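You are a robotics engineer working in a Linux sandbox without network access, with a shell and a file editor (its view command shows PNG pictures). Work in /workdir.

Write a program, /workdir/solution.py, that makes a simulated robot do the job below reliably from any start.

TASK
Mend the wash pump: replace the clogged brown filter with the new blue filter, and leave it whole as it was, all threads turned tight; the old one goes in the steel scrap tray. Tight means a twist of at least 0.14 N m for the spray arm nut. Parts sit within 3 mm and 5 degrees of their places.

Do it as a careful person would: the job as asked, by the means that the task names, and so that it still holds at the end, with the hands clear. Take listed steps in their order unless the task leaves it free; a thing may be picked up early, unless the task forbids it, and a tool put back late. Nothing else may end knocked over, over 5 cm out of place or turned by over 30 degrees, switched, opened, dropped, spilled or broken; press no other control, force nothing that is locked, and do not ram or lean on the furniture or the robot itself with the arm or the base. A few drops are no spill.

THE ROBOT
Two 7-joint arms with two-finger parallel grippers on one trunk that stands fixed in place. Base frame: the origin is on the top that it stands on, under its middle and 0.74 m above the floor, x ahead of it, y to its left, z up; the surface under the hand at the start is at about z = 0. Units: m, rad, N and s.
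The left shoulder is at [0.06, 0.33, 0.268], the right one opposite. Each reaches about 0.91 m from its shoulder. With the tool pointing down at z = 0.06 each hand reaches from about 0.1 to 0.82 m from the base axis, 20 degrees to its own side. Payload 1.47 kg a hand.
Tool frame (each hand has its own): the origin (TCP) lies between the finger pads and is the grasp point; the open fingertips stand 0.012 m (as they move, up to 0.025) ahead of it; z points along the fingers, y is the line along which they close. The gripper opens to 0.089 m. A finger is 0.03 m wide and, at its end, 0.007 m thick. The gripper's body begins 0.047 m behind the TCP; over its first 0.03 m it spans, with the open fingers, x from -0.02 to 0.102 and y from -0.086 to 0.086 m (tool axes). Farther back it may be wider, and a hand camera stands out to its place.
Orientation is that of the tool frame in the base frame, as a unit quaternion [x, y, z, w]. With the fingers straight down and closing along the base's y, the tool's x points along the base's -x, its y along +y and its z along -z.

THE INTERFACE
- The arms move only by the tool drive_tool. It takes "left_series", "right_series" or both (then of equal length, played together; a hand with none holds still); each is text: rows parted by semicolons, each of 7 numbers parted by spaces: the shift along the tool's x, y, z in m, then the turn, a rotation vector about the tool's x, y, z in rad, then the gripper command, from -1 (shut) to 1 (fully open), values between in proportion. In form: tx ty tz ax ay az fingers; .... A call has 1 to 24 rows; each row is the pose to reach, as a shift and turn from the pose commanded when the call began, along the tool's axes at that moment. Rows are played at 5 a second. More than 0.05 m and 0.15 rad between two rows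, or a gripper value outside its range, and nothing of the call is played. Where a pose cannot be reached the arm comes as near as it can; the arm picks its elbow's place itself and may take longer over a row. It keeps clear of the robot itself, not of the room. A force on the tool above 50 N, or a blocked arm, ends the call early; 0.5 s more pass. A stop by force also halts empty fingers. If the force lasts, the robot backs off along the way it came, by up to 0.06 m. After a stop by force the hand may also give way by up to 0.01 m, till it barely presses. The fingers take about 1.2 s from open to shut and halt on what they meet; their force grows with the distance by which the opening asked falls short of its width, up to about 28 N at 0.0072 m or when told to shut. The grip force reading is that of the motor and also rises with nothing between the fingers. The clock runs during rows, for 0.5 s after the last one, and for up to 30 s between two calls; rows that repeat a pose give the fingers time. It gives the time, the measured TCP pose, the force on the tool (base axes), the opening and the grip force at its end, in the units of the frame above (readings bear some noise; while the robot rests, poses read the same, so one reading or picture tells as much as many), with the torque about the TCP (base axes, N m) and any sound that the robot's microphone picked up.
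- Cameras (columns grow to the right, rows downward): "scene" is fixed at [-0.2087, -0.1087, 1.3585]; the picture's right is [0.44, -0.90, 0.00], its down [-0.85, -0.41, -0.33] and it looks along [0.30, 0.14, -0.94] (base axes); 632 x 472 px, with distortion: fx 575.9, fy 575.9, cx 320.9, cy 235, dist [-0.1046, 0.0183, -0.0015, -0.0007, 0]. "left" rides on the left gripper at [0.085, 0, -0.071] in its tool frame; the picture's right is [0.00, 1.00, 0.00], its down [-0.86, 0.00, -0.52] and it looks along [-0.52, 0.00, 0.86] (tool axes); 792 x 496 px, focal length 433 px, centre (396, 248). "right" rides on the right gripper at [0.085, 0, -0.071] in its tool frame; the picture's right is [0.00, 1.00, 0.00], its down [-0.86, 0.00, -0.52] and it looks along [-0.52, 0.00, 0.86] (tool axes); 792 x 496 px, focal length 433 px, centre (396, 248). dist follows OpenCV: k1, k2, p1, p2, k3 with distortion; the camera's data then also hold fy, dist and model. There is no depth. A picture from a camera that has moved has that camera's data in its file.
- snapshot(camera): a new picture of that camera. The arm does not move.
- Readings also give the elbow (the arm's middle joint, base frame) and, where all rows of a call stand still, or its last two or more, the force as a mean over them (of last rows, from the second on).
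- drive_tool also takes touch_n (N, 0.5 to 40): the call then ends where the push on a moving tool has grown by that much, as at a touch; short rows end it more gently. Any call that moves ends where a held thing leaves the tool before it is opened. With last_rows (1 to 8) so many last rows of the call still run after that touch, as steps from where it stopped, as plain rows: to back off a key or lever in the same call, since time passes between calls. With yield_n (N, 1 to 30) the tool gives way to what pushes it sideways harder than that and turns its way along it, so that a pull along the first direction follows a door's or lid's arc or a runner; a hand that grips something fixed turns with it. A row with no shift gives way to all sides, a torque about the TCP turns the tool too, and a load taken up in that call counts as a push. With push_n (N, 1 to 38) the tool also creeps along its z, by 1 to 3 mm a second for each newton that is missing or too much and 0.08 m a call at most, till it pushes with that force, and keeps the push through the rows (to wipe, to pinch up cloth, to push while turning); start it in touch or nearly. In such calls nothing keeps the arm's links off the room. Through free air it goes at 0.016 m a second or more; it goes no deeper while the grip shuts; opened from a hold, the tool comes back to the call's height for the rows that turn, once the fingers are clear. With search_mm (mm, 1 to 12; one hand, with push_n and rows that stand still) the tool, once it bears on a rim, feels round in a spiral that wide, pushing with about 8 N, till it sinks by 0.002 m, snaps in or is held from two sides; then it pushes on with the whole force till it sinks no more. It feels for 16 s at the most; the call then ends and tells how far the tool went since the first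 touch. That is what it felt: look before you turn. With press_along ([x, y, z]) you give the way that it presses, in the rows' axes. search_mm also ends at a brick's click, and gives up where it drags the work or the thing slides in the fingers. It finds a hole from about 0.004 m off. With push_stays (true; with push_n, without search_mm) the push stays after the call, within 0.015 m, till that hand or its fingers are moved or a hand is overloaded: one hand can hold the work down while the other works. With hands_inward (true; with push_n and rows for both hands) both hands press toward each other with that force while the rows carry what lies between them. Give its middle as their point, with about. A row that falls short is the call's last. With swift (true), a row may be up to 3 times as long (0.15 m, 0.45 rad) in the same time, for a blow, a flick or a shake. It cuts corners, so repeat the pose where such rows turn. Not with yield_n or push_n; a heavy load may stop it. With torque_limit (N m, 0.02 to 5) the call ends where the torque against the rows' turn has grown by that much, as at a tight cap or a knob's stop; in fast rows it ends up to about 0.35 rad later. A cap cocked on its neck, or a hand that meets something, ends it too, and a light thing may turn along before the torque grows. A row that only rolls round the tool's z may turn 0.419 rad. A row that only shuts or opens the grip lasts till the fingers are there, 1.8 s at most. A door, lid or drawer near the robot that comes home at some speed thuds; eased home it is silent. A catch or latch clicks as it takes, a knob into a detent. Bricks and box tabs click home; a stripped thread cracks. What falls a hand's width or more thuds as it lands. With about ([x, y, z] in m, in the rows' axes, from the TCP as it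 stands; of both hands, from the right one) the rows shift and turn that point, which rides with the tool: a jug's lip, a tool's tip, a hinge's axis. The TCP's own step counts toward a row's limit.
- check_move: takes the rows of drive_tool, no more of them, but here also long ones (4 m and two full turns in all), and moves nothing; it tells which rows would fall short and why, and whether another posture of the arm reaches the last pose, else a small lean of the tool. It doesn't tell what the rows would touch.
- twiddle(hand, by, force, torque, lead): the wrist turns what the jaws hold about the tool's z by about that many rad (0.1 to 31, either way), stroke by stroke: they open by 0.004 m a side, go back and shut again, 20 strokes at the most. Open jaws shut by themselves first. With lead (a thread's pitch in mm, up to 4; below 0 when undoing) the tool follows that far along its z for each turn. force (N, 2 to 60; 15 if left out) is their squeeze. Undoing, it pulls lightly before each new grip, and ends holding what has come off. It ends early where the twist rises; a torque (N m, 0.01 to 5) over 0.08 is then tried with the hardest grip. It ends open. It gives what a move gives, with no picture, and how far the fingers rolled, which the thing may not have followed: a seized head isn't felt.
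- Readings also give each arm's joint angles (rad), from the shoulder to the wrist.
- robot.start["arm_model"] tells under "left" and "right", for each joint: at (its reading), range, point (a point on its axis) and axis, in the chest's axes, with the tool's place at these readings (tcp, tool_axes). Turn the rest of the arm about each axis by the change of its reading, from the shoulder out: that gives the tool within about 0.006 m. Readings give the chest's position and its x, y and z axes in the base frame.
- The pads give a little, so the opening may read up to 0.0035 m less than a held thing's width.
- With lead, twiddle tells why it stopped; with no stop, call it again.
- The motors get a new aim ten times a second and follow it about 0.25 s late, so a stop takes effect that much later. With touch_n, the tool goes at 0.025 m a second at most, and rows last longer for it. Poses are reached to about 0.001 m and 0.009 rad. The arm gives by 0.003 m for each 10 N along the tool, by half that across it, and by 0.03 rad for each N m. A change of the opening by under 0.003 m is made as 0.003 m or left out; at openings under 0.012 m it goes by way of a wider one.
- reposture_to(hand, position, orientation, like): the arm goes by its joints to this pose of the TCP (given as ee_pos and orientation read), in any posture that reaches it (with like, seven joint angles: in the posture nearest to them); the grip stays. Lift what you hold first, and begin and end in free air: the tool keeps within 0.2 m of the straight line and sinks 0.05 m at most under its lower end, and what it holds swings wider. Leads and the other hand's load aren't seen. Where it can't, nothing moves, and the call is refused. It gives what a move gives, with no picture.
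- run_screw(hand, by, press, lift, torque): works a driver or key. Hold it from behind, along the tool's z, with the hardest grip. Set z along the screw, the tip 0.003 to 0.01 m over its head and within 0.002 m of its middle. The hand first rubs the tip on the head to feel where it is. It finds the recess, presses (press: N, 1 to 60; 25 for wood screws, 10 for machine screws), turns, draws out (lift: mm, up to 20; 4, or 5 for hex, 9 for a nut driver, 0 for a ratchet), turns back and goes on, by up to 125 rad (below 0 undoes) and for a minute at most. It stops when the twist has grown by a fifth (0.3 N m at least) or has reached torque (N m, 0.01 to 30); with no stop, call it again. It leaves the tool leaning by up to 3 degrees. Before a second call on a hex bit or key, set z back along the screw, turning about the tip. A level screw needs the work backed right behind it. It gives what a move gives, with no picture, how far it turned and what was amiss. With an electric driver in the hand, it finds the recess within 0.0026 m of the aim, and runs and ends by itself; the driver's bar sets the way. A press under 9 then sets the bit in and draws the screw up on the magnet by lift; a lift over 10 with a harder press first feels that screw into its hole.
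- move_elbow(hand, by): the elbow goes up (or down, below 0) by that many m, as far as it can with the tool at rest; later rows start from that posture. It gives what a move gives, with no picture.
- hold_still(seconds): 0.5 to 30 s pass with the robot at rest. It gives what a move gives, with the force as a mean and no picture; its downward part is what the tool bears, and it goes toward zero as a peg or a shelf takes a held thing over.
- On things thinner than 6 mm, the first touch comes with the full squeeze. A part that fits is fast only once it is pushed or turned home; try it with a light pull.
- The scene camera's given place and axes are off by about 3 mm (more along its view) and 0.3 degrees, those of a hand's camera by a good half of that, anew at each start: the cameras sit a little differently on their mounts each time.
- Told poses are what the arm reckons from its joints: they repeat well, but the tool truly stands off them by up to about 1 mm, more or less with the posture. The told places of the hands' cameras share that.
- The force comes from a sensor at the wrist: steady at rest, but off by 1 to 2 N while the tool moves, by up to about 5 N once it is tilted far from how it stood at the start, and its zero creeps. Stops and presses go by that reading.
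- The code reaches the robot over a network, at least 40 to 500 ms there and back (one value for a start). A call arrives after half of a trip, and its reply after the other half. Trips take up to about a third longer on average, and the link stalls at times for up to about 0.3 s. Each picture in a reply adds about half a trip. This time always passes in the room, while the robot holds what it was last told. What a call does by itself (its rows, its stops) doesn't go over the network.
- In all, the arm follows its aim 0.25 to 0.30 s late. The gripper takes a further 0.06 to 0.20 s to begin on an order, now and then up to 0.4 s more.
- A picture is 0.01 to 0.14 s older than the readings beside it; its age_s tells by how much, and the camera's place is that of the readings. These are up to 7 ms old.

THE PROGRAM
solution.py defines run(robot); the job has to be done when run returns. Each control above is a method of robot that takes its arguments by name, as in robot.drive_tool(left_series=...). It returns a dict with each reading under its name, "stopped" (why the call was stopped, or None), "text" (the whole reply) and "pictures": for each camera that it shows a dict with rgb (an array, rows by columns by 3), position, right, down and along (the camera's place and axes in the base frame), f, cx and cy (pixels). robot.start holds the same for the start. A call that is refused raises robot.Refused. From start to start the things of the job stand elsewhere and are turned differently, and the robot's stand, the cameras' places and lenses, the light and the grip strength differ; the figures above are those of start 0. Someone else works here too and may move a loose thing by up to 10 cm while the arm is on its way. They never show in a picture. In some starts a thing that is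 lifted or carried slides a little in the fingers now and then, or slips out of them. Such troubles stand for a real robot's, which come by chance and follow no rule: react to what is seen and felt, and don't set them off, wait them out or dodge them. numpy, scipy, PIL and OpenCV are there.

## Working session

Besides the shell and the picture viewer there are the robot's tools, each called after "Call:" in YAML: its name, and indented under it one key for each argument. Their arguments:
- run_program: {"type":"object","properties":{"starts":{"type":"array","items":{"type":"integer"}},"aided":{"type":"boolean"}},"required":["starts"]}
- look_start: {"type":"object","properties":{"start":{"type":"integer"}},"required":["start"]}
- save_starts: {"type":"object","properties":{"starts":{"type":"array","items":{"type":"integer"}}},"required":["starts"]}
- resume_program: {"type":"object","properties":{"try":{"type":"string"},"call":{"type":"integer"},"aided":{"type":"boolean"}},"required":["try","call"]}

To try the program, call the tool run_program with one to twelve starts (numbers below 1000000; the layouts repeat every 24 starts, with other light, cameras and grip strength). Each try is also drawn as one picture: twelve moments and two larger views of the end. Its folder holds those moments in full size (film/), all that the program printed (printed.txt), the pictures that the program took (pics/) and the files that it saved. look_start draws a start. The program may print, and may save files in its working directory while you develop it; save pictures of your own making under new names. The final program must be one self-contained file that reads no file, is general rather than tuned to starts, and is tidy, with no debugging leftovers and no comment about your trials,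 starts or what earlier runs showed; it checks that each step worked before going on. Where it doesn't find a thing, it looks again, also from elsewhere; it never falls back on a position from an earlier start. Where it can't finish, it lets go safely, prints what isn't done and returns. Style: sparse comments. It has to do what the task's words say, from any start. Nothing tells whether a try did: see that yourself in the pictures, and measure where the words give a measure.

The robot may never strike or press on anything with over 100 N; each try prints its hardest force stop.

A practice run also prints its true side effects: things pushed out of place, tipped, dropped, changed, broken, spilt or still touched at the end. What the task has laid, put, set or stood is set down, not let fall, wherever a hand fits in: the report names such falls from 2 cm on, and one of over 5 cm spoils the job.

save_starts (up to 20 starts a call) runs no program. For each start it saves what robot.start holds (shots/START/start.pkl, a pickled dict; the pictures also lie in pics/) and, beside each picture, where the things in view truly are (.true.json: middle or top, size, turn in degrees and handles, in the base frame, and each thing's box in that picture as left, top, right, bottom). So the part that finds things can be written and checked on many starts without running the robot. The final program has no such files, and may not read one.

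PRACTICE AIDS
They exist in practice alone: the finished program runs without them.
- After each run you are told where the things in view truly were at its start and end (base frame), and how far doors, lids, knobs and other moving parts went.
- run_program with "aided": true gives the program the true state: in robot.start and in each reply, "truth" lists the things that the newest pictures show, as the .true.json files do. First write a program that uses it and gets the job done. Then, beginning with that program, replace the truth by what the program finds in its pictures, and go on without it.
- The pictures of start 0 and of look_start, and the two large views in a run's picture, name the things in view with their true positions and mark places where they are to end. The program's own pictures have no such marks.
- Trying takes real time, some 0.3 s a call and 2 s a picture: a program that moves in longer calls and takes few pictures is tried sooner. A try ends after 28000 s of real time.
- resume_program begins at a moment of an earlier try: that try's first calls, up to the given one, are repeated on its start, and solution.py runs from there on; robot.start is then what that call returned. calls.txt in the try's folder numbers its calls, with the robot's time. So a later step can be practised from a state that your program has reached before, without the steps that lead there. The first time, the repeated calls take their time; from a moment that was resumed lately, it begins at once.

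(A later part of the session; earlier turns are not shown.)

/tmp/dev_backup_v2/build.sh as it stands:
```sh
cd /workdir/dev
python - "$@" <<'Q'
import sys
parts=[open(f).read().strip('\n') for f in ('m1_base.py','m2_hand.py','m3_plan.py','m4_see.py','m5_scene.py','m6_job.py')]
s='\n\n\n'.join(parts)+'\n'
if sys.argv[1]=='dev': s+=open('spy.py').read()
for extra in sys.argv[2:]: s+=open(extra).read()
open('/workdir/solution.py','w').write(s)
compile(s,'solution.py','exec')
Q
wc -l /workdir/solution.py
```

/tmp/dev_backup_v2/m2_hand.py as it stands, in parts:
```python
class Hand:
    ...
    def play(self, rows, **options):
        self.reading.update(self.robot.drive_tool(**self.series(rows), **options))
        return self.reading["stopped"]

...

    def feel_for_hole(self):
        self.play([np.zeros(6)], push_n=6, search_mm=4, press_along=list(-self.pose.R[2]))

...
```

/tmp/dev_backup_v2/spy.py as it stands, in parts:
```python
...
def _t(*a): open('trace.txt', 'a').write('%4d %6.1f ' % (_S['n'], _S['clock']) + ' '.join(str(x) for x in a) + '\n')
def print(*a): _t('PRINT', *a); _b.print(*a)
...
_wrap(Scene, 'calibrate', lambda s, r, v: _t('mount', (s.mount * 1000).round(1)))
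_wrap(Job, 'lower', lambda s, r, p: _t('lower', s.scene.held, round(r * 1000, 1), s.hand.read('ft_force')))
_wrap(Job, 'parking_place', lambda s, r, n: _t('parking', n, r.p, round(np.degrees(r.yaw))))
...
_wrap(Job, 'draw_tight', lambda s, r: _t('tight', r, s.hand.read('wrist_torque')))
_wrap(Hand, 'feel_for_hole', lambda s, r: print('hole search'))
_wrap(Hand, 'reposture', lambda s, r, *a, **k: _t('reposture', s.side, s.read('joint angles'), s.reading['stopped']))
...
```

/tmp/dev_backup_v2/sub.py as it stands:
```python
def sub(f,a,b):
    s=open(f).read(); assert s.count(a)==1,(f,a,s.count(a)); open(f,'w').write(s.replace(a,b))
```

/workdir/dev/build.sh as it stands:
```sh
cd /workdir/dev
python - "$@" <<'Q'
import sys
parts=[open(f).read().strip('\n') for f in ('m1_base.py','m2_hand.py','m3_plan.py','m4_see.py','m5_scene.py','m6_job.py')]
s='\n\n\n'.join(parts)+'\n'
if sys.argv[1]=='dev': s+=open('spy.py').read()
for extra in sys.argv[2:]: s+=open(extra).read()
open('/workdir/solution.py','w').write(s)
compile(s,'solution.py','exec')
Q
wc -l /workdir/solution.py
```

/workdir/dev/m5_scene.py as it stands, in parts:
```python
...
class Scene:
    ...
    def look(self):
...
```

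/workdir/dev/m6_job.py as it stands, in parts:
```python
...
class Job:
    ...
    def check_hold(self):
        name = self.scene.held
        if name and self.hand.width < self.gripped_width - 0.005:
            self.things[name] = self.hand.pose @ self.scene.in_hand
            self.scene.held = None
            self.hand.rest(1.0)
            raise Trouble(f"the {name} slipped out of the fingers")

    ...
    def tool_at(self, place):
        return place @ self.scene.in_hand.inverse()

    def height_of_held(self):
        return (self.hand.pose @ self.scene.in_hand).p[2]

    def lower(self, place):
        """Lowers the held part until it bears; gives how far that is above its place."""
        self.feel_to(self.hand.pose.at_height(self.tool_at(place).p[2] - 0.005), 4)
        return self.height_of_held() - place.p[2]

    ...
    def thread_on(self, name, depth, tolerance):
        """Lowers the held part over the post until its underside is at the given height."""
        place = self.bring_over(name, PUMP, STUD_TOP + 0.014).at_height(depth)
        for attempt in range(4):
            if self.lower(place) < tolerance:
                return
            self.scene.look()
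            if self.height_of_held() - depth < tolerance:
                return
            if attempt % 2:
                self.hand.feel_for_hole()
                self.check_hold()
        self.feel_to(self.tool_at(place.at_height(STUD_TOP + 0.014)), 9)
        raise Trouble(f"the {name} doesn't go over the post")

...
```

```bash
cd /workdir/runs; grep -v "look d" 030_start116/trace.txt | cut -c1-170 | sed -n '1,400p' | grep -v " turn " | awk 'NR>22' | head -150
```

```text
  65  128.4     yes pump sup 0.80 seen 0.60 doubt 0.13 [0.1714 0.1505 0.    ]
  72  142.0     yes pump sup 0.89 seen 0.62 doubt 0.12 [0.1709 0.1506 0.    ]
  80  157.3     yes pump sup 0.89 seen 0.60 doubt 0.13 [0.171  0.1505 0.    ]
  89  173.5     yes pump sup 0.88 seen 0.61 doubt 0.13 [0.1714 0.1506 0.    ]
  97  188.2     yes pump sup 0.90 seen 0.58 doubt 0.13 [0.1711 0.1506 0.    ]
 106  204.7     yes pump sup 0.91 seen 0.58 doubt 0.13 [0.1711 0.1506 0.    ]
 113  216.7     grip nut [-0.2  0.  27.9] [0.1711 0.1503 0.1257]
 113  216.7 parking nut [0.27 0.01 0.  ] -30
 117  227.8     grip nut [-0.2  0.  28.5] [0.27   0.0097 0.0246]
 119  232.2 lower nut -1.0 [0.  0.4 0.6]
 122  235.5     yes nut sup 0.72 seen 1.00 doubt 0.16 [ 0.2711  0.008  -0.    ]
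 122  235.5 grasp spray arm [0.    0.    0.026] tilt 0.00 0.058
 125  240.4     yes pump sup 0.94 seen 0.68 doubt 0.15 [0.1706 0.1512 0.    ]
 125  240.4     yes spray arm sup 0.94 seen 0.81 doubt 0.17 [0.1707 0.1508 0.076 ]
 127  242.6     yes pump sup 0.91 seen 0.46 doubt 0.16 [0.1703 0.1507 0.    ]
 127  242.6     yes spray arm sup 0.93 seen 0.85 doubt 0.14 [0.1704 0.1508 0.076 ]
 129  246.4     yes spray arm sup 0.91 seen 0.70 doubt 0.12 [0.1706 0.1516 0.076 ]
 132  252.8     grip spray arm [-0.1 -0.4 26. ] [0.1711 0.1514 0.1283]
 132  252.8 parking spray arm [0.35 0.39 0.  ] -165
 135  260.4     grip spray arm [-0.1  0.4 26.4] [0.3504 0.3888 0.0242]
 137  265.0 lower spray arm 0.1 [-0.6 -0.4  0.6]
 140  268.2     yes spray arm sup 0.95 seen 0.90 doubt 0.14 [ 0.3516  0.3905 -0.    ]
 140  268.2 grasp brown filter [0.    0.    0.033] tilt 0.00 0.056
 143  274.3     yes pump sup 0.91 seen 0.83 doubt 0.14 [0.1705 0.1512 0.    ]
 143  274.3     yes brown filter sup 0.92 seen 1.00 doubt 0.12 [0.1705 0.1509 0.046 ]
 148  280.2     yes pump sup 0.66 seen 0.75 doubt 0.13 [0.1705 0.1504 0.    ]
 148  280.2     yes brown filter sup 0.91 seen 0.81 doubt 0.10 [0.1707 0.1506 0.046 ]
 153  287.5     yes brown filter sup 0.90 seen 0.71 doubt 0.08 [0.1706 0.1507 0.046 ]
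 156  295.1     grip brown filter [ 0.4 -0.4 32.8] [0.1713 0.151  0.1284]
 159  300.8     grip brown filter [-0.5 -0.5 32.2] [ 0.2002 -0.1588  0.0419]
 159  300.8     yes tray sup 0.89 seen 0.53 doubt 0.17 [ 0.2005 -0.16   -0.    ]
 164  309.5 lower brown filter 0.5 [0. 0. 0.]
 167  312.7     yes brown filter sup 0.95 seen 1.00 doubt 0.13 [ 0.2004 -0.1597  0.0029]
 167  312.7 grasp blue filter [0.     0.     0.0354] tilt 0.20 0.056
 171  323.7     yes blue filter sup 0.96 seen 0.88 doubt 0.10 [0.1636 0.4842 0.    ]
 173  325.9     yes blue filter sup 0.96 seen 1.00 doubt 0.08 [0.1632 0.4837 0.    ]
 178  333.3     yes blue filter sup 0.85 seen 0.87 doubt 0.08 [0.1635 0.4835 0.    ]
 181  338.8     grip blue filter [ 6.9  0.5 33.9] [0.1632 0.4834 0.0306]
 184  344.9     grip blue filter [ 6.6 -1.1 33.5] [0.1724 0.1508 0.1268]
 184  344.9     yes pump sup 0.79 seen 0.26 doubt 0.17 [0.1707 0.1504 0.    ]
 189  355.4 lower blue filter 0.8 [0.  0.3 0.8]
 192  358.6     yes pump sup 0.89 seen 0.76 doubt 0.15 [0.1704 0.1515 0.    ]
 192  358.6     yes blue filter sup 0.94 seen 0.83 doubt 0.11 [0.1711 0.1501 0.047 ]
 192  358.6 grasp spray arm [0.    0.    0.026] tilt 0.00 0.058
 195  364.7     yes spray arm sup 0.95 seen 0.90 doubt 0.14 [ 0.3517  0.3908 -0.    ]
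 197  366.9     NO  spray arm sup 0.00 seen 0.93 doubt 28.28 [ 0.3517  0.3908 -0.    ]
 204  378.7 suspects 7s 
          spray arm 0.98 2.0 [0.4278 0.3349 0.0011]
 213  400.8 suspects 9s 
          spray arm 0.88 2.9 [ 0.4279  0.3346 -0.    ]
 213  400.8 nozzles True
 213  400.8 PRINT found again spray arm [0.4279 0.3346 0.    ] up
 213  400.8 grasp spray arm [0.     0.     0.0296] tilt 0.30 0.058
 216  416.6     yes spray arm sup 0.94 seen 0.82 doubt 0.14 [ 0.4278  0.3341 -0.    ]
 219  420.2     yes spray arm sup 0.95 seen 0.88 doubt 0.13 [ 0.4274  0.3337 -0.    ]
 222  425.0     yes spray arm sup 0.92 seen 0.93 doubt 0.13 [0.4264 0.3334 0.    ]
 225  430.5     grip spray arm [ 9.   0.5 28.1] [0.4275 0.3333 0.0296]
 228  436.0 PRINT Trying again: the spray arm slipped out of the fingers.
 236  449.1 suspects 6s 
          spray arm 0.96 2.0 [ 0.4287  0.3339 -0.0003]
 245  472.0 suspects 9s 
          spray arm 0.94 2.9 [ 0.4288  0.3331 -0.0004]
 245  472.0 nozzles True
 245  472.0 PRINT found again spray arm [0.4286 0.3331 0.    ] up
 245  472.0 grasp spray arm [0.    0.    0.032] tilt 0.50 0.058
 249  489.7     yes spray arm sup 0.94 seen 0.78 doubt 0.13 [ 0.4284  0.3327 -0.    ]
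 254  495.6     yes spray arm sup 0.92 seen 0.85 doubt 0.13 [0.428  0.3323 0.    ]
 259  503.0     yes spray arm sup 0.88 seen 0.93 doubt 0.18 [0.4261 0.3319 0.    ]
 262  508.6     grip spray arm [14.6  0.6 27.1] [0.4276 0.332  0.0307]
 265  514.5 PRINT Trying again: the spray arm slipped out of the fingers.
 272  526.4 suspects 6s 
          spray arm 0.96 2.0 [ 0.4177  0.3208 -0.0006]
 281  550.8 suspects 9s 
          spray arm 0.95 2.9 [ 0.4179  0.3197 -0.0004]
 281  550.8 nozzles True
 281  550.8 PRINT found again spray arm [0.4178 0.3197 0.    ] up
 281  550.8 grasp spray arm [-0.055   0.      0.0272] tilt 0.10 0.0395
 285  568.9     yes spray arm sup 0.95 seen 1.00 doubt 0.19 [ 0.4171  0.3195 -0.    ]
 288  572.9     yes spray arm sup 0.95 seen 1.00 doubt 0.17 [ 0.4163  0.3195 -0.    ]
 290  576.5     yes spray arm sup 0.88 seen 0.54 doubt 0.22 [0.4152 0.3189 0.    ]
 293  581.5     grip spray arm [-53.7  -0.3  31.3] [0.4164 0.3188 0.0314]
 293  581.5 parking spray arm [0.37 0.37 0.  ] -165
 296  585.8     grip spray arm [-53.7   0.1  31.7] [0.3695 0.3707 0.0255]
 298  590.3 lower spray arm -0.4 [-0.2  0.3  0.2]
 307  604.9 suspects 6s 
          spray arm 0.95 2.0 [ 0.3714  0.3713 -0.    ]
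 316  627.9 suspects 9s 
          spray arm 0.86 2.9 [ 0.3714  0.3707 -0.0005]
 316  627.9 nozzles True
 316  627.9 PRINT found again spray arm [0.3714 0.3707 0.    ] up
 316  627.9 grasp spray arm [0.    0.    0.026] tilt 0.00 0.058
 319  642.8     yes spray arm sup 0.95 seen 0.90 doubt 0.14 [0.3711 0.3701 0.    ]
 321  645.0     yes spray arm sup 0.95 seen 0.93 doubt 0.12 [0.3711 0.3701 0.    ]
 323  648.6     yes spray arm sup 0.94 seen 0.78 doubt 0.10 [0.3703 0.3698 0.    ]
 326  654.1     grip spray arm [-0.5  0.  26.7] [0.3707 0.3702 0.0299]
 330  663.0     grip spray arm [-1.4 -0.4 26.1] [0.1718 0.1524 0.128 ]
 330  663.0     yes pump sup 0.91 seen 0.36 doubt 0.19 [0.1705 0.1507 0.    ]
 335  672.2 lower spray arm 0.9 [-0.1  0.5  0.4]
 338  675.4     yes pump sup 0.93 seen 0.53 doubt 0.16 [0.1706 0.1509 0.    ]
 338  675.4     yes spray arm sup 0.94 seen 0.85 doubt 0.33 [0.1703 0.1505 0.0759]
 338  675.4 grasp nut [0.    0.    0.026] tilt 0.00 0.054
 341  680.2     yes nut sup 0.74 seen 1.00 doubt 0.16 [0.2712 0.0078 0.    ]
 343  682.4     yes nut sup 0.70 seen 1.00 doubt 0.15 [0.271  0.0079 0.    ]
 345  686.2     yes nut sup 0.56 seen 1.00 doubt 0.14 [0.2709 0.0083 0.    ]
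 348  691.8     grip nut [-0.4 -0.  26.4] [0.2702 0.0078 0.0295]
 351  696.8     grip nut [-0.4 -0.  24.3] [0.1717 0.1516 0.129 ]
 351  696.8     yes pump sup 0.90 seen 0.54 doubt 0.15 [0.1708 0.1511 0.    ]
 356  704.6 lower nut 1.8 [-0.2  0.4  0.7]
 360  712.1     yes pump sup 0.90 seen 0.51 doubt 0.13 [0.1709 0.1505 0.    ]
 365  723.7     yes pump sup 0.90 seen 0.51 doubt 0.13 [0.171  0.1502 0.    ]
 371  736.1     yes pump sup 0.90 seen 0.52 doubt 0.13 [0.171  0.1504 0.    ]
 379  750.9     yes pump sup 0.90 seen 0.52 doubt 0.13 [0.1708 0.1504 0.    ]
 384  762.4     yes pump sup 0.90 seen 0.52 doubt 0.13 [0.171  0.1505 0.    ]
 389  773.2     yes pump sup 0.90 seen 0.52 doubt 0.13 [0.171  0.1503 0.    ]
 397  788.5     yes pump sup 0.90 seen 0.52 doubt 0.12 [0.1709 0.1504 0.    ]
 405  803.3     yes pump sup 0.91 seen 0.53 doubt 0.13 [0.171  0.1502 0.0001]
 411  816.1     yes pump sup 0.91 seen 0.57 doubt 0.13 [0.1711 0.1505 0.0001]
 438  852.6 tight True [-0.09 -0.06  0.25]
 444  861.8     yes brown filter sup 0.88 seen 1.00 doubt 0.17 [ 0.2005 -0.1593  0.0009]
 450  872.6     yes pump sup 0.93 seen 1.43 doubt 0.11 [0.1708 0.1515 0.0001]
 450  872.6     yes blue filter sup 0.97 seen 1.33 doubt 0.11 [0.1713 0.1509 0.046 ]
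 450  872.6 PRINT The pump has its new filter, the nut is tight and the old filter is in the tray.
```

```bash
cd /workdir/dev; cat mkres.py; echo; sed -n '213,222p' ../runs/030_start119/calls2.txt | cut -c1-420; echo; sed -n '300,335p' ../runs/030_start119/calls2.txt | grep -o "^[0-9]* [a-z_]* [a-z_>]*\|T=.*w=[0-9.]*" | paste - - ; grep -h "feel_for\|thread_on t" ../runs/030_start118/calls2.txt | cut -c1-330 | sed -n '1,12p'
```

```text
import json,sys
d,n=sys.argv[1],int(sys.argv[2]); body=sys.argv[3]
e=json.load(open(f'/workdir/runs/{d}/log.json'))[n]
open('res.py','w').write(f'''

def run(robot):
    np.set_printoptions(suppress=True, precision=4)
    spy = _Spy(robot); spy.start = dict(robot.start); spy.start.setdefault('arm_model', {{s: {{'point': [[0.06, y, 0.0]]}} for s, y in (('left', .33), ('right', -.33))}})
    job = Job(spy)
    job.things.update({{n: Pose(np.array(p), np.array(R)) for n, (p, R) in {e['believed']!r}.items()}})
    job.scene.mount = np.array({e['mount']!r}); job.arm_yaw = 0.0
    try:
        job.hand.set_opening(FULL_OPENING); job.rise_to(0.3)
        {body}
    except Trouble as t:
        print('STOPPED', t)
    job.withdraw()
''')

294 drive_tool screw_on>regrip>grip t=457.4 [0.1704, 0.1507, 0.129] q=[0.827, -0.92, 0.216, 3.028, 0.209, 1.03, 1.937] F=[0.5, 0.1, 0.0] T=[-0.02, 0.03, -0.01] w=0.0371   []
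295 drive_tool screw_on>turn_nut t=460.3 [0.1726, 0.152, 0.1276] q=[1.656, -1.098, -0.712, 2.99, -0.674, 1.216, -1.571] F=[5.3, 3.5, 0.0] T=[0.04, -0.15, 0.02] w=0.0371   []
296 drive_tool screw_on>regrip t=462.1 [0.1726, 0.152, 0.1275] q=[1.656, -1.096, -0.712, 2.988, -0.674, 1.216, -1.576] F=[0.1, 0.2, -0.1] T=[-0.03, 0.01, 0.01] w=0.0522   []
297 drive_tool screw_on>regrip t=465.1 [0.1699, 0.151, 0.1278] q=[0.833, -0.916, 0.218, 3.03, 0.204, 1.025, 1.967] F=[0.3, 0.1, -0.1] T=[-0.01, 0.03, 0.0] w=0.0522   []
299 drive_tool screw_on>regrip t=466.4 [0.1711, 0.152, 0.1265] q=[0.836, -0.915, 0.206, 3.033, 0.195, 1.021, 1.936] F=[0.1, 0.1, 0.0] T=[-0.01, 0.0, 0.0] w=0.0522   []
300 drive_tool screw_on>regrip t=467.4 [0.17, 0.1507, 0.1276] q=[0.84, -0.922, 0.222, 3.032, 0.199, 1.023, 1.955] F=[0.2, 0.1, -0.2] T=[-0.02, 0.01, 0.0] w=0.0522   []
301 drive_tool screw_on>regrip t=468.3 [0.17, 0.152, 0.1278] q=[0.836, -0.922, 0.211, 3.032, 0.199, 1.028, 1.944] F=[0.2, 0.1, -0.3] T=[-0.02, 0.02, 0.0] w=0.0522   []
302 drive_tool screw_on>regrip>grip t=469.9 [0.1708, 0.1515, 0.1277] q=[0.836, -0.92, 0.211, 3.032, 0.199, 1.025, 1.944] F=[3.1, -0.9, -0.3] T=[0.0, -0.03, -0.01] w=0.0374   []
303 drive_tool screw_on>turn_nut t=472.9 [0.1715, 0.1519, 0.1266] q=[1.655, -1.096, -0.712, 2.993, -0.672, 1.211, -1.562] F=[4.6, 2.3, 1.5] T=[0.01, -0.18, 0.03] w=0.0374   []
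304 drive_tool screw_on>regrip t=474.6 [0.1715, 0.1519, 0.1266] q=[1.655, -1.094, -0.712, 2.991, -0.672, 1.211, -1.564] F=[0.1, 0.0, -0.2] T=[0.0, 0.0, 0.0] w=0.0525   []

210 drive_tool seat>thread_on t=292.7 [0.1693, 0.1503, 0.1024] q=[0.714, -0.871, 0.405, 3.068, 0.384, 0.939, -0.824] F=[-0.4, 0.2, 0.8] T=[0.02, -0.03, 0.0] w=0.042  stopped in row 1 (left hand): it sank and bears again, or is held from two sides; the comm []
```

```bash
cd /workdir/dev; awk '$1>=213 && $1<=222' ../runs/030_start119/calls2.txt | cut -c1-330; awk '$1>=311 && $1<=327 {print $1,$3}' ../runs/030_start119/calls2.txt | head -0; awk '$1>=311 && $1<=327' ../runs/030_start119/calls2.txt | grep -o "T=[^w]*" | tr '\n' ' '; echo; awk '$1>=411 && $1<=440' ../runs/030_start116/calls2.txt | grep -o "T=[^w]*" | awk '{print $3}' | tr '\n' ' '
python mkres.py 030_start116 -1 "job.travel(job.over(job.things[PUMP], 0.17)); job.hand.set_opening(0.052); job.move([job.over(job.things[PUMP], 0.1265)]); job.grip(NUT, 0.038); print('undo', [(job.hand.roll(-0.02), round(job.hand.read('wrist_torque')[2], 2))[1] for _ in range(22)]); job.hand.set_opening(0.06)"; bash build.sh dev res.py; tail -2 ../runs/030_start116/calls.txt
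```

```text
213 drive_tool seat>thread_on>bring_over t=322.1 [0.1695, 0.1501, 0.152] q=[1.386, -1.014, -0.38, 2.974, -0.349, 1.159, -0.246] F=[0.3, -0.1, -0.9] T=[0.01, 0.03, 0.0] w=0.042   []
214 drive_tool seat>thread_on>bring_over t=323.1 [0.1705, 0.149, 0.1528] q=[1.393, -0.997, -0.382, 2.962, -0.349, 1.161, -0.253] F=[0.1, 0.1, -1.0] T=[-0.02, 0.01, 0.0] w=0.042   []
215 drive_tool seat>thread_on>lower t=325.4 [0.1704, 0.1497, 0.1229] q=[1.365, -0.937, -0.412, 3.03, -0.384, 1.038, -0.258] F=[0.3, 0.0, -0.9] T=[-0.01, 0.03, 0.0] w=0.042  stopped in row 8 (left hand): the force on the tool changed by as much as was asked; the c []
217 drive_tool seat>thread_on>lower t=327.0 [0.1703, 0.1498, 0.1224] q=[1.363, -0.937, -0.41, 3.03, -0.382, 1.035, -0.26] F=[0.1, 0.0, -1.0] T=[0.0, 0.01, -0.01] w=0.042  stopped in row 2 (left hand): the force on the tool changed by as much as was asked; the c []
219 drive_tool seat>thread_on t=346.4 [0.1713, 0.1538, 0.1013] q=[1.312, -0.894, -0.415, 3.082, -0.394, 0.939, -0.298] F=[-2.3, 0.2, 6.8] T=[0.02, -0.05, -0.01] w=0.042   []
220 drive_tool seat>thread_on>lower t=347.5 [0.1712, 0.1539, 0.1014] q=[1.311, -0.894, -0.417, 3.081, -0.391, 0.941, -0.304] F=[-0.8, -2.5, -0.2] T=[-0.04, 0.04, 0.0] w=0.042  stopped in row 1 (left hand): the force on the tool changed by as much as was asked; the c []
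221 drive_tool seat>let_go>release t=348.9 [0.1703, 0.1546, 0.1014] q=[1.311, -0.901, -0.414, 3.084, -0.389, 0.946, -0.302] F=[0.2, -0.3, -0.3] T=[0.04, 0.02, 0.0] w=0.0598   []
222 drive_tool seat>let_go t=350.3 [0.1705, 0.1552, 0.1807] q=[1.358, -1.054, -0.326, 2.909, -0.29, 1.265, -0.302] F=[0.2, -0.2, -0.3] T=[0.03, 0.02, 0.0] w=0.0598   []
T=[-0.07, 0.1, -0.16]  T=[-0.07, 0.18, 0.14]  T=[-0.11, 0.32, 0.18]  T=[-0.26, 0.32, 0.2]  T=[-0.3, 0.23, 0.19]  T=[-0.08, 0.31, 0.21]  T=[-0.28, 0.27, 0.22]  T=[-0.05, 0.31, 0.22]  T=[-0.11, 0.27, 0.24]  T=[-0.24, 0.26, 0.19]  T=[-0.11, 0.32, 0.25]  T=[-0.09, 0.36, 0.23]  T=[-0.25, 0.26, 0.23]  T=[-0.05, 0.26, 0.35]  T=[0.0, 0.03, 0.0]  T=[0.0, 0.02, 0.0]  
-0.01] 0.0] 0.0] 0.01] -0.1] 0.08] 0.1] 0.1] 0.12] 0.11] 0.14] 0.14] 0.16] 0.16] 0.15] 0.19] 0.19] 0.2] 0.2] 0.2] 0.23] 0.18] 0.17] 0.23] 0.24] 0.24] 0.25] -0.01] 0.0] 1540 /workdir/solution.py
450 873.1 s snapshot
451 875.2 s drive_tool
```

Call:
resume_program:
  try: "030_start116"
  call: 451
  aided: false

```text
start 116: the program ran to its end; ended at 918 s after 31 calls; force stops 0; side effects: none; picture: runs/031_start116/film.png
truly, at the start (base frame, m): blue filter middle [0.163, 0.484, 0.015], turned 123.0 degrees; white spray arm middle [0.17, 0.15, 0.087], turned -90.0 degrees; spray arm nut middle [0.17, 0.15, 0.11], turned -90.0 degrees; clogged brown filter middle [0.17, 0.15, 0.061], turned -90.0 degrees; leaflet middle [0.447, 0.041, 0.133], turned -93.0 degrees; wash pump middle [0.17, 0.141, 0.057], turned -90.0 degrees
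truly, at the end (base frame, m): blue filter middle [0.171, 0.15, 0.061], turned 8.0 degrees; white spray arm middle [0.17, 0.15, 0.087], turned -90.0 degrees; spray arm nut middle [0.17, 0.15, 0.11], turned -61.0 degrees; clogged brown filter middle [0.2, -0.161, 0.019], turned -106.0 degrees; pump scrap top [0.2, -0.16, 0.004], turned -90.0 degrees; wash pump middle [0.17, 0.142, 0.057], turned -90.0 degrees; leaflet middle [0.447, 0.041, 0.133], turned -93.0 degrees; steel scrap tray middle [0.2, -0.16, 0.011], turned -90.0 degrees
undo [np.float64(-0.25), np.float64(-0.26), np.float64(-0.23), np.float64(-0.25), np.float64(-0.22), np.float64(-0.23), np.float64(-0.21), np.float64(-0.21), np.float64(-0.19), np.float64(-0.16), np.float64(-0.17), np.float64(-0.16), np.float64(-0.15), np.float64(-0.12), np.float64(-0.11), np.float64(-0.11), np.float64(-0.09), np.float64(-0.08), np.float64(-0.06), np.float64(-0.07), np.float64(-0.04), np.float64(-0.04)]
```

```bash
cd /workdir/dev; grep -h "crack\|sound\|heard" ../runs/030_start*/calls2.txt | grep -o "\['.*" | sort | uniq -c; tail -1 ../runs/030_start119/calls.txt; tail -1 ../runs/030_start102/calls.txt; for s in 102 114 115 117 118 120 121 122 123 124; do echo -n "$s: "; grep draw_tight ../runs/030_start$s/calls2.txt | grep -o "T=[^w]*" | awk '{print $3}' | tr -d ']' | tr '\n' ' '; echo; done
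python mkres.py 030_start119 -1 "job.travel(job.over(job.things[PUMP], 0.17)); job.hand.set_opening(0.052); job.move([job.over(job.things[PUMP], 0.1265)]); job.grip(NUT, 0.038); print('undo', [(job.hand.roll(-0.02), float(round(job.hand.read('wrist_torque')[2], 2)))[1] for _ in range(22)]); job.hand.set_opening(0.06)"; bash build.sh dev res.py
```

```text
      1 ['heard: thud']
337 516.4 s drive_tool
415 617.9 s drive_tool
102: 0.16 0.18 0.19 0.19 0.21 0.21 0.23 0.23 0.24 0.24 0.17 0.23 0.25 0.6 
114: 0.18 0.19 0.17 0.21 0.21 0.23 0.23 0.22 0.2 0.21 0.23 0.32 
115: 0.12 0.13 0.14 0.16 0.18 0.15 0.16 0.2 0.19 0.22 0.22 0.23 0.21 0.23 0.23 0.21 0.46 
117: 0.14 0.16 0.17 0.18 0.19 0.21 0.21 0.23 0.23 0.24 0.24 0.25 
118: 0.14 0.18 0.19 0.2 0.21 0.22 0.19 0.23 0.23 0.23 0.22 0.25 0.25 
120: 0.11 0.11 0.12 0.15 0.15 0.17 0.17 0.17 0.2 0.2 0.17 0.18 0.21 0.2 0.22 0.23 0.23 0.24 0.25 
121: 0.19 0.19 0.2 0.19 0.21 0.23 0.24 0.24 0.24 0.18 0.23 0.19 0.22 0.23 0.23 0.13 0.16 0.14 0.3 0.37 
122: 0.11 0.14 0.15 0.12 0.15 0.17 0.18 0.15 0.19 0.18 0.22 0.21 0.22 0.19 0.23 0.22 0.24 0.24 0.24 0.18 0.22 0.4 
123: 0.15 0.14 0.14 0.18 0.16 0.18 0.18 0.2 0.19 0.22 0.22 0.23 0.25 0.22 0.2 0.22 0.23 0.21 0.36 
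124: 0.14 0.13 0.13 0.13 0.18 0.19 0.18 0.21 0.2 0.24 0.24 0.21 0.24 0.22 0.24 0.26 
1540 /workdir/solution.py
```

Call:
resume_program:
  try: "030_start119"
  call: 337
  aided: false

```text
start 119: the program ran to its end; ended at 552 s after 31 calls; force stops 0; side effects: none; picture: runs/032_start119/film.png
truly, at the start (base frame, m): blue filter middle [0.295, 0.428, 0.015], turned -53.0 degrees; white spray arm middle [0.17, 0.15, 0.087], turned -90.0 degrees; spray arm nut middle [0.17, 0.15, 0.11], turned -90.0 degrees; clogged brown filter middle [0.17, 0.15, 0.061], turned -90.0 degrees; pump scrap top [0.2, -0.16, 0.004], turned -90.0 degrees; leaflet middle [0.523, 0.196, 0.133], turned -96.0 degrees; wash pump middle [0.17, 0.141, 0.057], turned -90.0 degrees; steel scrap tray middle [0.2, -0.16, 0.011], turned -90.0 degrees
truly, at the end (base frame, m): blue filter middle [0.171, 0.151, 0.061], turned -134.0 degrees; white spray arm middle [0.171, 0.153, 0.087], turned -90.0 degrees; spray arm nut middle [0.171, 0.152, 0.11], turned -46.0 degrees; clogged brown filter middle [0.201, -0.16, 0.019], turned -105.0 degrees; pump scrap top [0.2, -0.16, 0.004], turned -90.0 degrees; wash pump middle [0.171, 0.143, 0.057], turned -90.0 degrees; leaflet middle [0.523, 0.196, 0.133], turned -96.0 degrees; steel scrap tray middle [0.2, -0.16, 0.011], turned -90.0 degrees
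undo [-0.21, -0.19, -0.19, -0.25, -0.25, -0.24, -0.24, -0.25, -0.25, -0.24, -0.22, -0.23, -0.22, -0.17, -0.21, -0.12, -0.16, -0.16, -0.16, -0.16, -0.14, -0.11]
```

```bash
cd /workdir/dev; cat > ed7.py <<'E'
from sub import sub
sub('m6_job.py','''    def lower(self, place):
''','''    def lower(self, place, force=4):
''')
sub('m6_job.py','''self.tool_at(place).p[2] - 0.005), 4)
''','''self.tool_at(place).p[2] - 0.005), force)
''')
sub('m6_job.py','''        for attempt in range(4):
            if self.lower(place) < tolerance:
                return
            self.scene.look()
            if self.height_of_held() - depth < tolerance:
                return
            if attempt % 2:
                self.hand.feel_for_hole()
                self.check_hold()
''','''        for force, search in ((4, 0), (8, 2), (8, 4), (8, 0)):
            if self.lower(place, force) < tolerance:
                return
            self.scene.look()
            if self.height_of_held() - depth < tolerance:
                return
            if search:
                self.hand.feel_for_hole(search)
                self.check_hold()
''')
sub('m2_hand.py','''    def feel_for_hole(self):
        self.play([np.zeros(6)], push_n=6, search_mm=4,''','''    def feel_for_hole(self, millimetres):
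        self.play([np.zeros(6)], push_n=6, search_mm=millimetres,''')
sub('spy.py',"lambda s, r, p: _t('lower'","lambda s, r, p, *a: _t('lower'")
sub('spy.py',"lambda s, r: print('hole search')","lambda s, r, mm: print('hole search', mm)")
E
python ed7.py; bash build.sh dev
```

```text
1526 /workdir/solution.py
```

Call:
run_program:
  starts: [118,119,124,125,126,127,128,129,130,131,132,133]
  aided: false

```text
start 118: the program ran to its end; ended at 455 s after 335 calls; force stops 0; side effects: none; picture: runs/033_start118/film.png
truly, at the start (base frame, m): white spray arm middle [0.17, 0.15, 0.087], turned -90.0 degrees; spray arm nut middle [0.17, 0.15, 0.11], turned -90.0 degrees; clogged brown filter middle [0.17, 0.15, 0.061], turned -90.0 degrees; pump scrap top [0.2, -0.16, 0.004], turned -90.0 degrees; leaflet middle [0.436, 0.254, 0.133], turned -77.0 degrees; wash pump middle [0.17, 0.141, 0.057], turned -90.0 degrees
truly, at the end (base frame, m): blue filter middle [0.17, 0.15, 0.061], turned 105.0 degrees; white spray arm middle [0.17, 0.15, 0.087], turned -90.0 degrees; spray arm nut middle [0.17, 0.151, 0.11], turned -79.0 degrees; clogged brown filter middle [0.2, -0.161, 0.019], turned -106.0 degrees; pump scrap top [0.2, -0.16, 0.004], turned -90.0 degrees; wash pump middle [0.17, 0.142, 0.057], turned -90.0 degrees; leaflet middle [0.436, 0.254, 0.133], turned -77.0 degrees; steel scrap tray middle [0.2, -0.16, 0.011], turned -90.0 degrees
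The pump has its new filter, the nut is tight and the old filter is in the tray.

start 119: the program ran to its end; ended at 481 s after 317 calls; force stops 0; side effects: none; picture: runs/033_start119/film.png
truly, at the start (base frame, m): blue filter middle [0.295, 0.428, 0.015], turned -53.0 degrees; white spray arm middle [0.17, 0.15, 0.087], turned -90.0 degrees; spray arm nut middle [0.17, 0.15, 0.11], turned -90.0 degrees; clogged brown filter middle [0.17, 0.15, 0.061], turned -90.0 degrees; pump scrap top [0.2, -0.16, 0.004], turned -90.0 degrees; leaflet middle [0.523, 0.196, 0.133], turned -96.0 degrees; wash pump middle [0.17, 0.141, 0.057], turned -90.0 degrees; steel scrap tray middle [0.2, -0.16, 0.011], turned -90.0 degrees
truly, at the end (base frame, m): blue filter middle [0.17, 0.149, 0.061], turned -134.0 degrees; white spray arm middle [0.17, 0.149, 0.087], turned -90.0 degrees; spray arm nut middle [0.17, 0.15, 0.11], turned -59.0 degrees; clogged brown filter middle [0.2, -0.161, 0.019], turned -106.0 degrees; pump scrap top [0.2, -0.16, 0.004], turned -90.0 degrees; wash pump middle [0.17, 0.141, 0.057], turned -90.0 degrees; leaflet middle [0.523, 0.196, 0.133], turned -96.0 degrees; steel scrap tray middle [0.2, -0.16, 0.011], turned -90.0 degrees
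The pump has its new filter, the nut is tight and the old filter is in the tray.

start 124: the program ran to its end; ended at 444 s after 344 calls; force stops 0; side effects: none; picture: runs/033_start124/film.png
truly, at the start (base frame, m): blue filter middle [0.151, 0.542, 0.015], turned 107.0 degrees; white spray arm middle [0.17, 0.15, 0.087], turned -90.0 degrees; spray arm nut middle [0.17, 0.15, 0.11], turned -90.0 degrees; clogged brown filter middle [0.17, 0.15, 0.061], turned -90.0 degrees; pump scrap top [0.2, -0.16, 0.004], turned -90.0 degrees; leaflet middle [0.475, 0.251, 0.133], turned -73.0 degrees
truly, at the end (base frame, m): blue filter middle [0.171, 0.15, 0.061], turned -15.0 degrees; white spray arm middle [0.17, 0.149, 0.087], turned -90.0 degrees; spray arm nut middle [0.17, 0.15, 0.11], turned -71.0 degrees; clogged brown filter middle [0.2, -0.162, 0.019], turned -105.0 degrees; pump scrap top [0.2, -0.16, 0.004], turned -90.0 degrees; wash pump middle [0.17, 0.141, 0.057], turned -90.0 degrees; leaflet middle [0.475, 0.251, 0.133], turned -73.0 degrees; steel scrap tray middle [0.2, -0.16, 0.011], turned -90.0 degrees
The pump has its new filter, the nut is tight and the old filter is in the tray.

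start 125: the program ran to its end; ended at 504 s after 326 calls; force stops 0; side effects: none; picture: runs/033_start125/film.png
truly, at the start (base frame, m): blue filter middle [0.226, 0.411, 0.015], turned -23.0 degrees; white spray arm middle [0.17, 0.15, 0.087], turned -90.0 degrees; spray arm nut middle [0.17, 0.15, 0.11], turned -90.0 degrees; clogged brown filter middle [0.17, 0.15, 0.061], turned -90.0 degrees; pump scrap top [0.2, -0.16, 0.004], turned -90.0 degrees; leaflet middle [0.517, 0.105, 0.133], turned -85.0 degrees; wash pump middle [0.17, 0.141, 0.057], turned -90.0 degrees; steel scrap tray middle [0.2, -0.16, 0.011], turned -90.0 degrees
truly, at the end (base frame, m): blue filter middle [0.171, 0.15, 0.061], turned -107.0 degrees; white spray arm middle [0.171, 0.151, 0.087], turned -90.0 degrees; spray arm nut middle [0.171, 0.151, 0.11], turned -72.0 degrees; clogged brown filter middle [0.199, -0.16, 0.019], turned -106.0 degrees; pump scrap top [0.2, -0.16, 0.004], turned -90.0 degrees; wash pump middle [0.171, 0.142, 0.057], turned -90.0 degrees; leaflet middle [0.517, 0.105, 0.133], turned -85.0 degrees; steel scrap tray middle [0.2, -0.16, 0.011], turned -90.0 degrees
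The pump has its new filter, the nut is tight and the old filter is in the tray.

start 126: the program ran to its end; ended at 546 s after 325 calls; force stops 0; side effects: none; picture: runs/033_start126/film.png
truly, at the start (base frame, m): blue filter middle [0.231, 0.382, 0.015], turned -83.0 degrees; white spray arm middle [0.17, 0.15, 0.087], turned -90.0 degrees; spray arm nut middle [0.17, 0.15, 0.11], turned -90.0 degrees; clogged brown filter middle [0.17, 0.15, 0.061], turned -90.0 degrees; leaflet middle [0.475, 0.121, 0.133], turned -102.0 degrees; wash pump middle [0.17, 0.141, 0.057], turned -90.0 degrees; steel scrap tray middle [0.2, -0.16, 0.011], turned -90.0 degrees
truly, at the end (base frame, m): blue filter middle [0.17, 0.149, 0.061], turned -159.0 degrees; white spray arm middle [0.17, 0.149, 0.087], turned -90.0 degrees; spray arm nut middle [0.17, 0.15, 0.11], turned -77.0 degrees; wash pump middle [0.17, 0.141, 0.057], turned -90.0 degrees; leaflet middle [0.475, 0.121, 0.133], turned -102.0 degrees; steel scrap tray middle [0.2, -0.16, 0.011], turned -90.0 degrees
The pump has its new filter, the nut is tight and the old filter is in the tray.

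start 127: the program ran to its end; ended at 537 s after 342 calls; force stops 0; side effects: none; picture: runs/033_start127/film.png
truly, at the start (base frame, m): blue filter middle [0.279, 0.452, 0.015], turned 147.0 degrees; white spray arm middle [0.17, 0.15, 0.087], turned -90.0 degrees; spray arm nut middle [0.17, 0.15, 0.11], turned -90.0 degrees; clogged brown filter middle [0.17, 0.15, 0.061], turned -90.0 degrees; pump scrap top [0.2, -0.16, 0.004], turned -90.0 degrees; leaflet middle [0.512, 0.044, 0.133], turned -101.0 degrees; wash pump middle [0.17, 0.141, 0.057], turned -90.0 degrees; steel scrap tray middle [0.2, -0.16, 0.011], turned -90.0 degrees
truly, at the end (base frame, m): blue filter middle [0.169, 0.15, 0.061], turned 56.0 degrees; white spray arm middle [0.17, 0.149, 0.087], turned -90.0 degrees; spray arm nut middle [0.17, 0.15, 0.11], turned -79.0 degrees; clogged brown filter middle [0.2, -0.161, 0.019], turned -105.0 degrees; pump scrap top [0.2, -0.16, 0.004], turned -90.0 degrees; wash pump middle [0.17, 0.141, 0.057], turned -90.0 degrees; leaflet middle [0.512, 0.044, 0.133], turned -101.0 degrees; steel scrap tray middle [0.2, -0.16, 0.011], turned -90.0 degrees
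found again spray arm [0.298  0.3437 0.    ] up
The pump has its new filter, the nut is tight and the old filter is in the tray.

start 128: the program ran to its end; ended at 473 s after 328 calls; force stops 0; side effects: none; picture: runs/033_start128/film.png
truly, at the start (base frame, m): blue filter middle [0.213, 0.396, 0.015], turned 138.0 degrees; white spray arm middle [0.17, 0.15, 0.087], turned -90.0 degrees; spray arm nut middle [0.17, 0.15, 0.11], turned -90.0 degrees; clogged brown filter middle [0.17, 0.15, 0.061], turned -90.0 degrees; leaflet middle [0.474, 0.016, 0.133], turned -84.0 degrees; wash pump middle [0.17, 0.141, 0.057], turned -90.0 degrees; steel scrap tray middle [0.2, -0.16, 0.011], turned -90.0 degrees
truly, at the end (base frame, m): blue filter middle [0.17, 0.149, 0.061], turned 56.0 degrees; white spray arm middle [0.169, 0.15, 0.087], turned -90.0 degrees; spray arm nut middle [0.17, 0.15, 0.11], turned -88.0 degrees; clogged brown filter middle [0.201, -0.161, 0.019], turned -105.0 degrees; wash pump middle [0.17, 0.142, 0.057], turned -90.0 degrees; leaflet middle [0.474, 0.016, 0.133], turned -84.0 degrees; steel scrap tray middle [0.2, -0.16, 0.011], turned -90.0 degrees
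The pump has its new filter, the nut is tight and the old filter is in the tray.

start 129: the program ran to its end; ended at 513 s after 354 calls; force stops 0; side effects: none; picture: runs/033_start129/film.png
truly, at the start (base frame, m): white spray arm middle [0.17, 0.15, 0.087], turned -90.0 degrees; spray arm nut middle [0.17, 0.15, 0.11], turned -90.0 degrees; clogged brown filter middle [0.17, 0.15, 0.061], turned -90.0 degrees; pump scrap top [0.2, -0.16, 0.004], turned -90.0 degrees; leaflet middle [0.47, 0.153, 0.133], turned -80.0 degrees; wash pump middle [0.17, 0.141, 0.057], turned -90.0 degrees; steel scrap tray middle [0.2, -0.16, 0.011], turned -90.0 degrees
truly, at the end (base frame, m): blue filter middle [0.17, 0.15, 0.061], turned -171.0 degrees; white spray arm middle [0.17, 0.15, 0.087], turned -90.0 degrees; spray arm nut middle [0.17, 0.15, 0.11], turned -85.0 degrees; clogged brown filter middle [0.201, -0.161, 0.019], turned -106.0 degrees; pump scrap top [0.2, -0.16, 0.004], turned -90.0 degrees; wash pump middle [0.17, 0.142, 0.057], turned -90.0 degrees; leaflet middle [0.47, 0.153, 0.133], turned -80.0 degrees; steel scrap tray middle [0.2, -0.16, 0.011], turned -90.0 degrees
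found again spray arm [0.4078 0.5042 0.    ] up
The pump has its new filter, the nut is tight and the old filter is in the tray.

start 130: the program ran to its end; ended at 540 s after 330 calls; force stops 0; side effects: none; picture: runs/033_start130/film.png
truly, at the start (base frame, m): blue filter middle [0.072, 0.5, 0.015], turned 124.0 degrees; white spray arm middle [0.17, 0.15, 0.087], turned -90.0 degrees; spray arm nut middle [0.17, 0.15, 0.11], turned -90.0 degrees; clogged brown filter middle [0.17, 0.15, 0.061], turned -90.0 degrees; leaflet middle [0.49, 0.133, 0.133], turned -94.0 degrees; wash pump middle [0.17, 0.141, 0.057], turned -90.0 degrees; steel scrap tray middle [0.2, -0.16, 0.011], turned -90.0 degrees
truly, at the end (base frame, m): blue filter middle [0.17, 0.15, 0.061], turned -21.0 degrees; white spray arm middle [0.17, 0.149, 0.087], turned -90.0 degrees; spray arm nut middle [0.17, 0.15, 0.11], turned -90.0 degrees; clogged brown filter middle [0.199, -0.161, 0.019], turned -106.0 degrees; pump scrap top [0.2, -0.16, 0.004], turned -90.0 degrees; wash pump middle [0.17, 0.142, 0.057], turned -90.0 degrees; leaflet middle [0.49, 0.133, 0.133], turned -94.0 degrees; steel scrap tray middle [0.2, -0.16, 0.011], turned -90.0 degrees
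The pump has its new filter, the nut is tight and the old filter is in the tray.

start 131: the program ran to its end; ended at 437 s after 327 calls; force stops 0; side effects: none; picture: runs/033_start131/film.png
truly, at the start (base frame, m): blue filter middle [0.271, 0.491, 0.015], turned 14.0 degrees; white spray arm middle [0.17, 0.15, 0.087], turned -90.0 degrees; spray arm nut middle [0.17, 0.15, 0.11], turned -90.0 degrees; clogged brown filter middle [0.17, 0.15, 0.061], turned -90.0 degrees; pump scrap top [0.2, -0.16, 0.004], turned -90.0 degrees; leaflet middle [0.492, 0.066, 0.133], turned -80.0 degrees; wash pump middle [0.17, 0.141, 0.057], turned -90.0 degrees; steel scrap tray middle [0.2, -0.16, 0.011], turned -90.0 degrees
truly, at the end (base frame, m): blue filter middle [0.17, 0.15, 0.061], turned -77.0 degrees; white spray arm middle [0.17, 0.149, 0.087], turned -92.0 degrees; spray arm nut middle [0.17, 0.15, 0.11], turned -85.0 degrees; clogged brown filter middle [0.201, -0.161, 0.019], turned -105.0 degrees; pump scrap top [0.2, -0.16, 0.004], turned -90.0 degrees; wash pump middle [0.17, 0.142, 0.057], turned -90.0 degrees; leaflet middle [0.492, 0.066, 0.133], turned -80.0 degrees; steel scrap tray middle [0.2, -0.16, 0.011], turned -90.0 degrees
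The pump has its new filter, the nut is tight and the old filter is in the tray.

start 132: the program ran to its end; ended at 548 s after 364 calls; force stops 0; side effects: none; picture: runs/033_start132/film.png
truly, at the start (base frame, m): blue filter middle [0.216, 0.391, 0.015], turned 18.0 degrees; white spray arm middle [0.17, 0.15, 0.087], turned -90.0 degrees; spray arm nut middle [0.17, 0.15, 0.11], turned -90.0 degrees; clogged brown filter middle [0.17, 0.15, 0.061], turned -90.0 degrees; pump scrap top [0.2, -0.16, 0.004], turned -90.0 degrees; leaflet middle [0.509, 0.074, 0.133], turned -91.0 degrees; wash pump middle [0.17, 0.141, 0.057], turned -90.0 degrees; steel scrap tray middle [0.2, -0.16, 0.011], turned -90.0 degrees
truly, at the end (base frame, m): blue filter middle [0.17, 0.149, 0.061], turned -66.0 degrees; white spray arm middle [0.171, 0.15, 0.087], turned -90.0 degrees; spray arm nut middle [0.17, 0.15, 0.11], turned -79.0 degrees; clogged brown filter middle [0.2, -0.161, 0.019], turned -106.0 degrees; pump scrap top [0.2, -0.16, 0.004], turned -90.0 degrees; wash pump middle [0.17, 0.141, 0.057], turned -90.0 degrees; leaflet middle [0.509, 0.074, 0.133], turned -91.0 degrees; steel scrap tray middle [0.2, -0.16, 0.011], turned -90.0 degrees
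Trying again: the blue filter slipped out of the fingers.
found again blue filter [0.2167 0.3885 0.    ] up
The pump has its new filter, the nut is tight and the old filter is in the tray.

start 133: the program ran to its end; ended at 452 s after 329 calls; force stops 0; side effects: none; picture: runs/033_start133/film.png
truly, at the start (base frame, m): blue filter middle [0.318, 0.453, 0.015], turned 163.0 degrees; white spray arm middle [0.17, 0.15, 0.087], turned -90.0 degrees; spray arm nut middle [0.17, 0.15, 0.11], turned -90.0 degrees; clogged brown filter middle [0.17, 0.15, 0.061], turned -90.0 degrees; pump scrap top [0.2, -0.16, 0.004], turned -90.0 degrees; leaflet middle [0.541, 0.148, 0.133], turned -93.0 degrees
truly, at the end (base frame, m): blue filter middle [0.169, 0.151, 0.061], turned 78.0 degrees; white spray arm middle [0.17, 0.151, 0.087], turned -90.0 degrees; spray arm nut middle [0.17, 0.151, 0.11], turned -51.0 degrees; clogged brown filter middle [0.2, -0.162, 0.019], turned -105.0 degrees; pump scrap top [0.2, -0.16, 0.004], turned -90.0 degrees; wash pump middle [0.17, 0.142, 0.057], turned -90.0 degrees; steel scrap tray middle [0.2, -0.16, 0.011], turned -90.0 degrees; leaflet middle [0.541, 0.148, 0.133], turned -93.0 degrees
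The pump has its new filter, the nut is tight and the old filter is in the tray.
```

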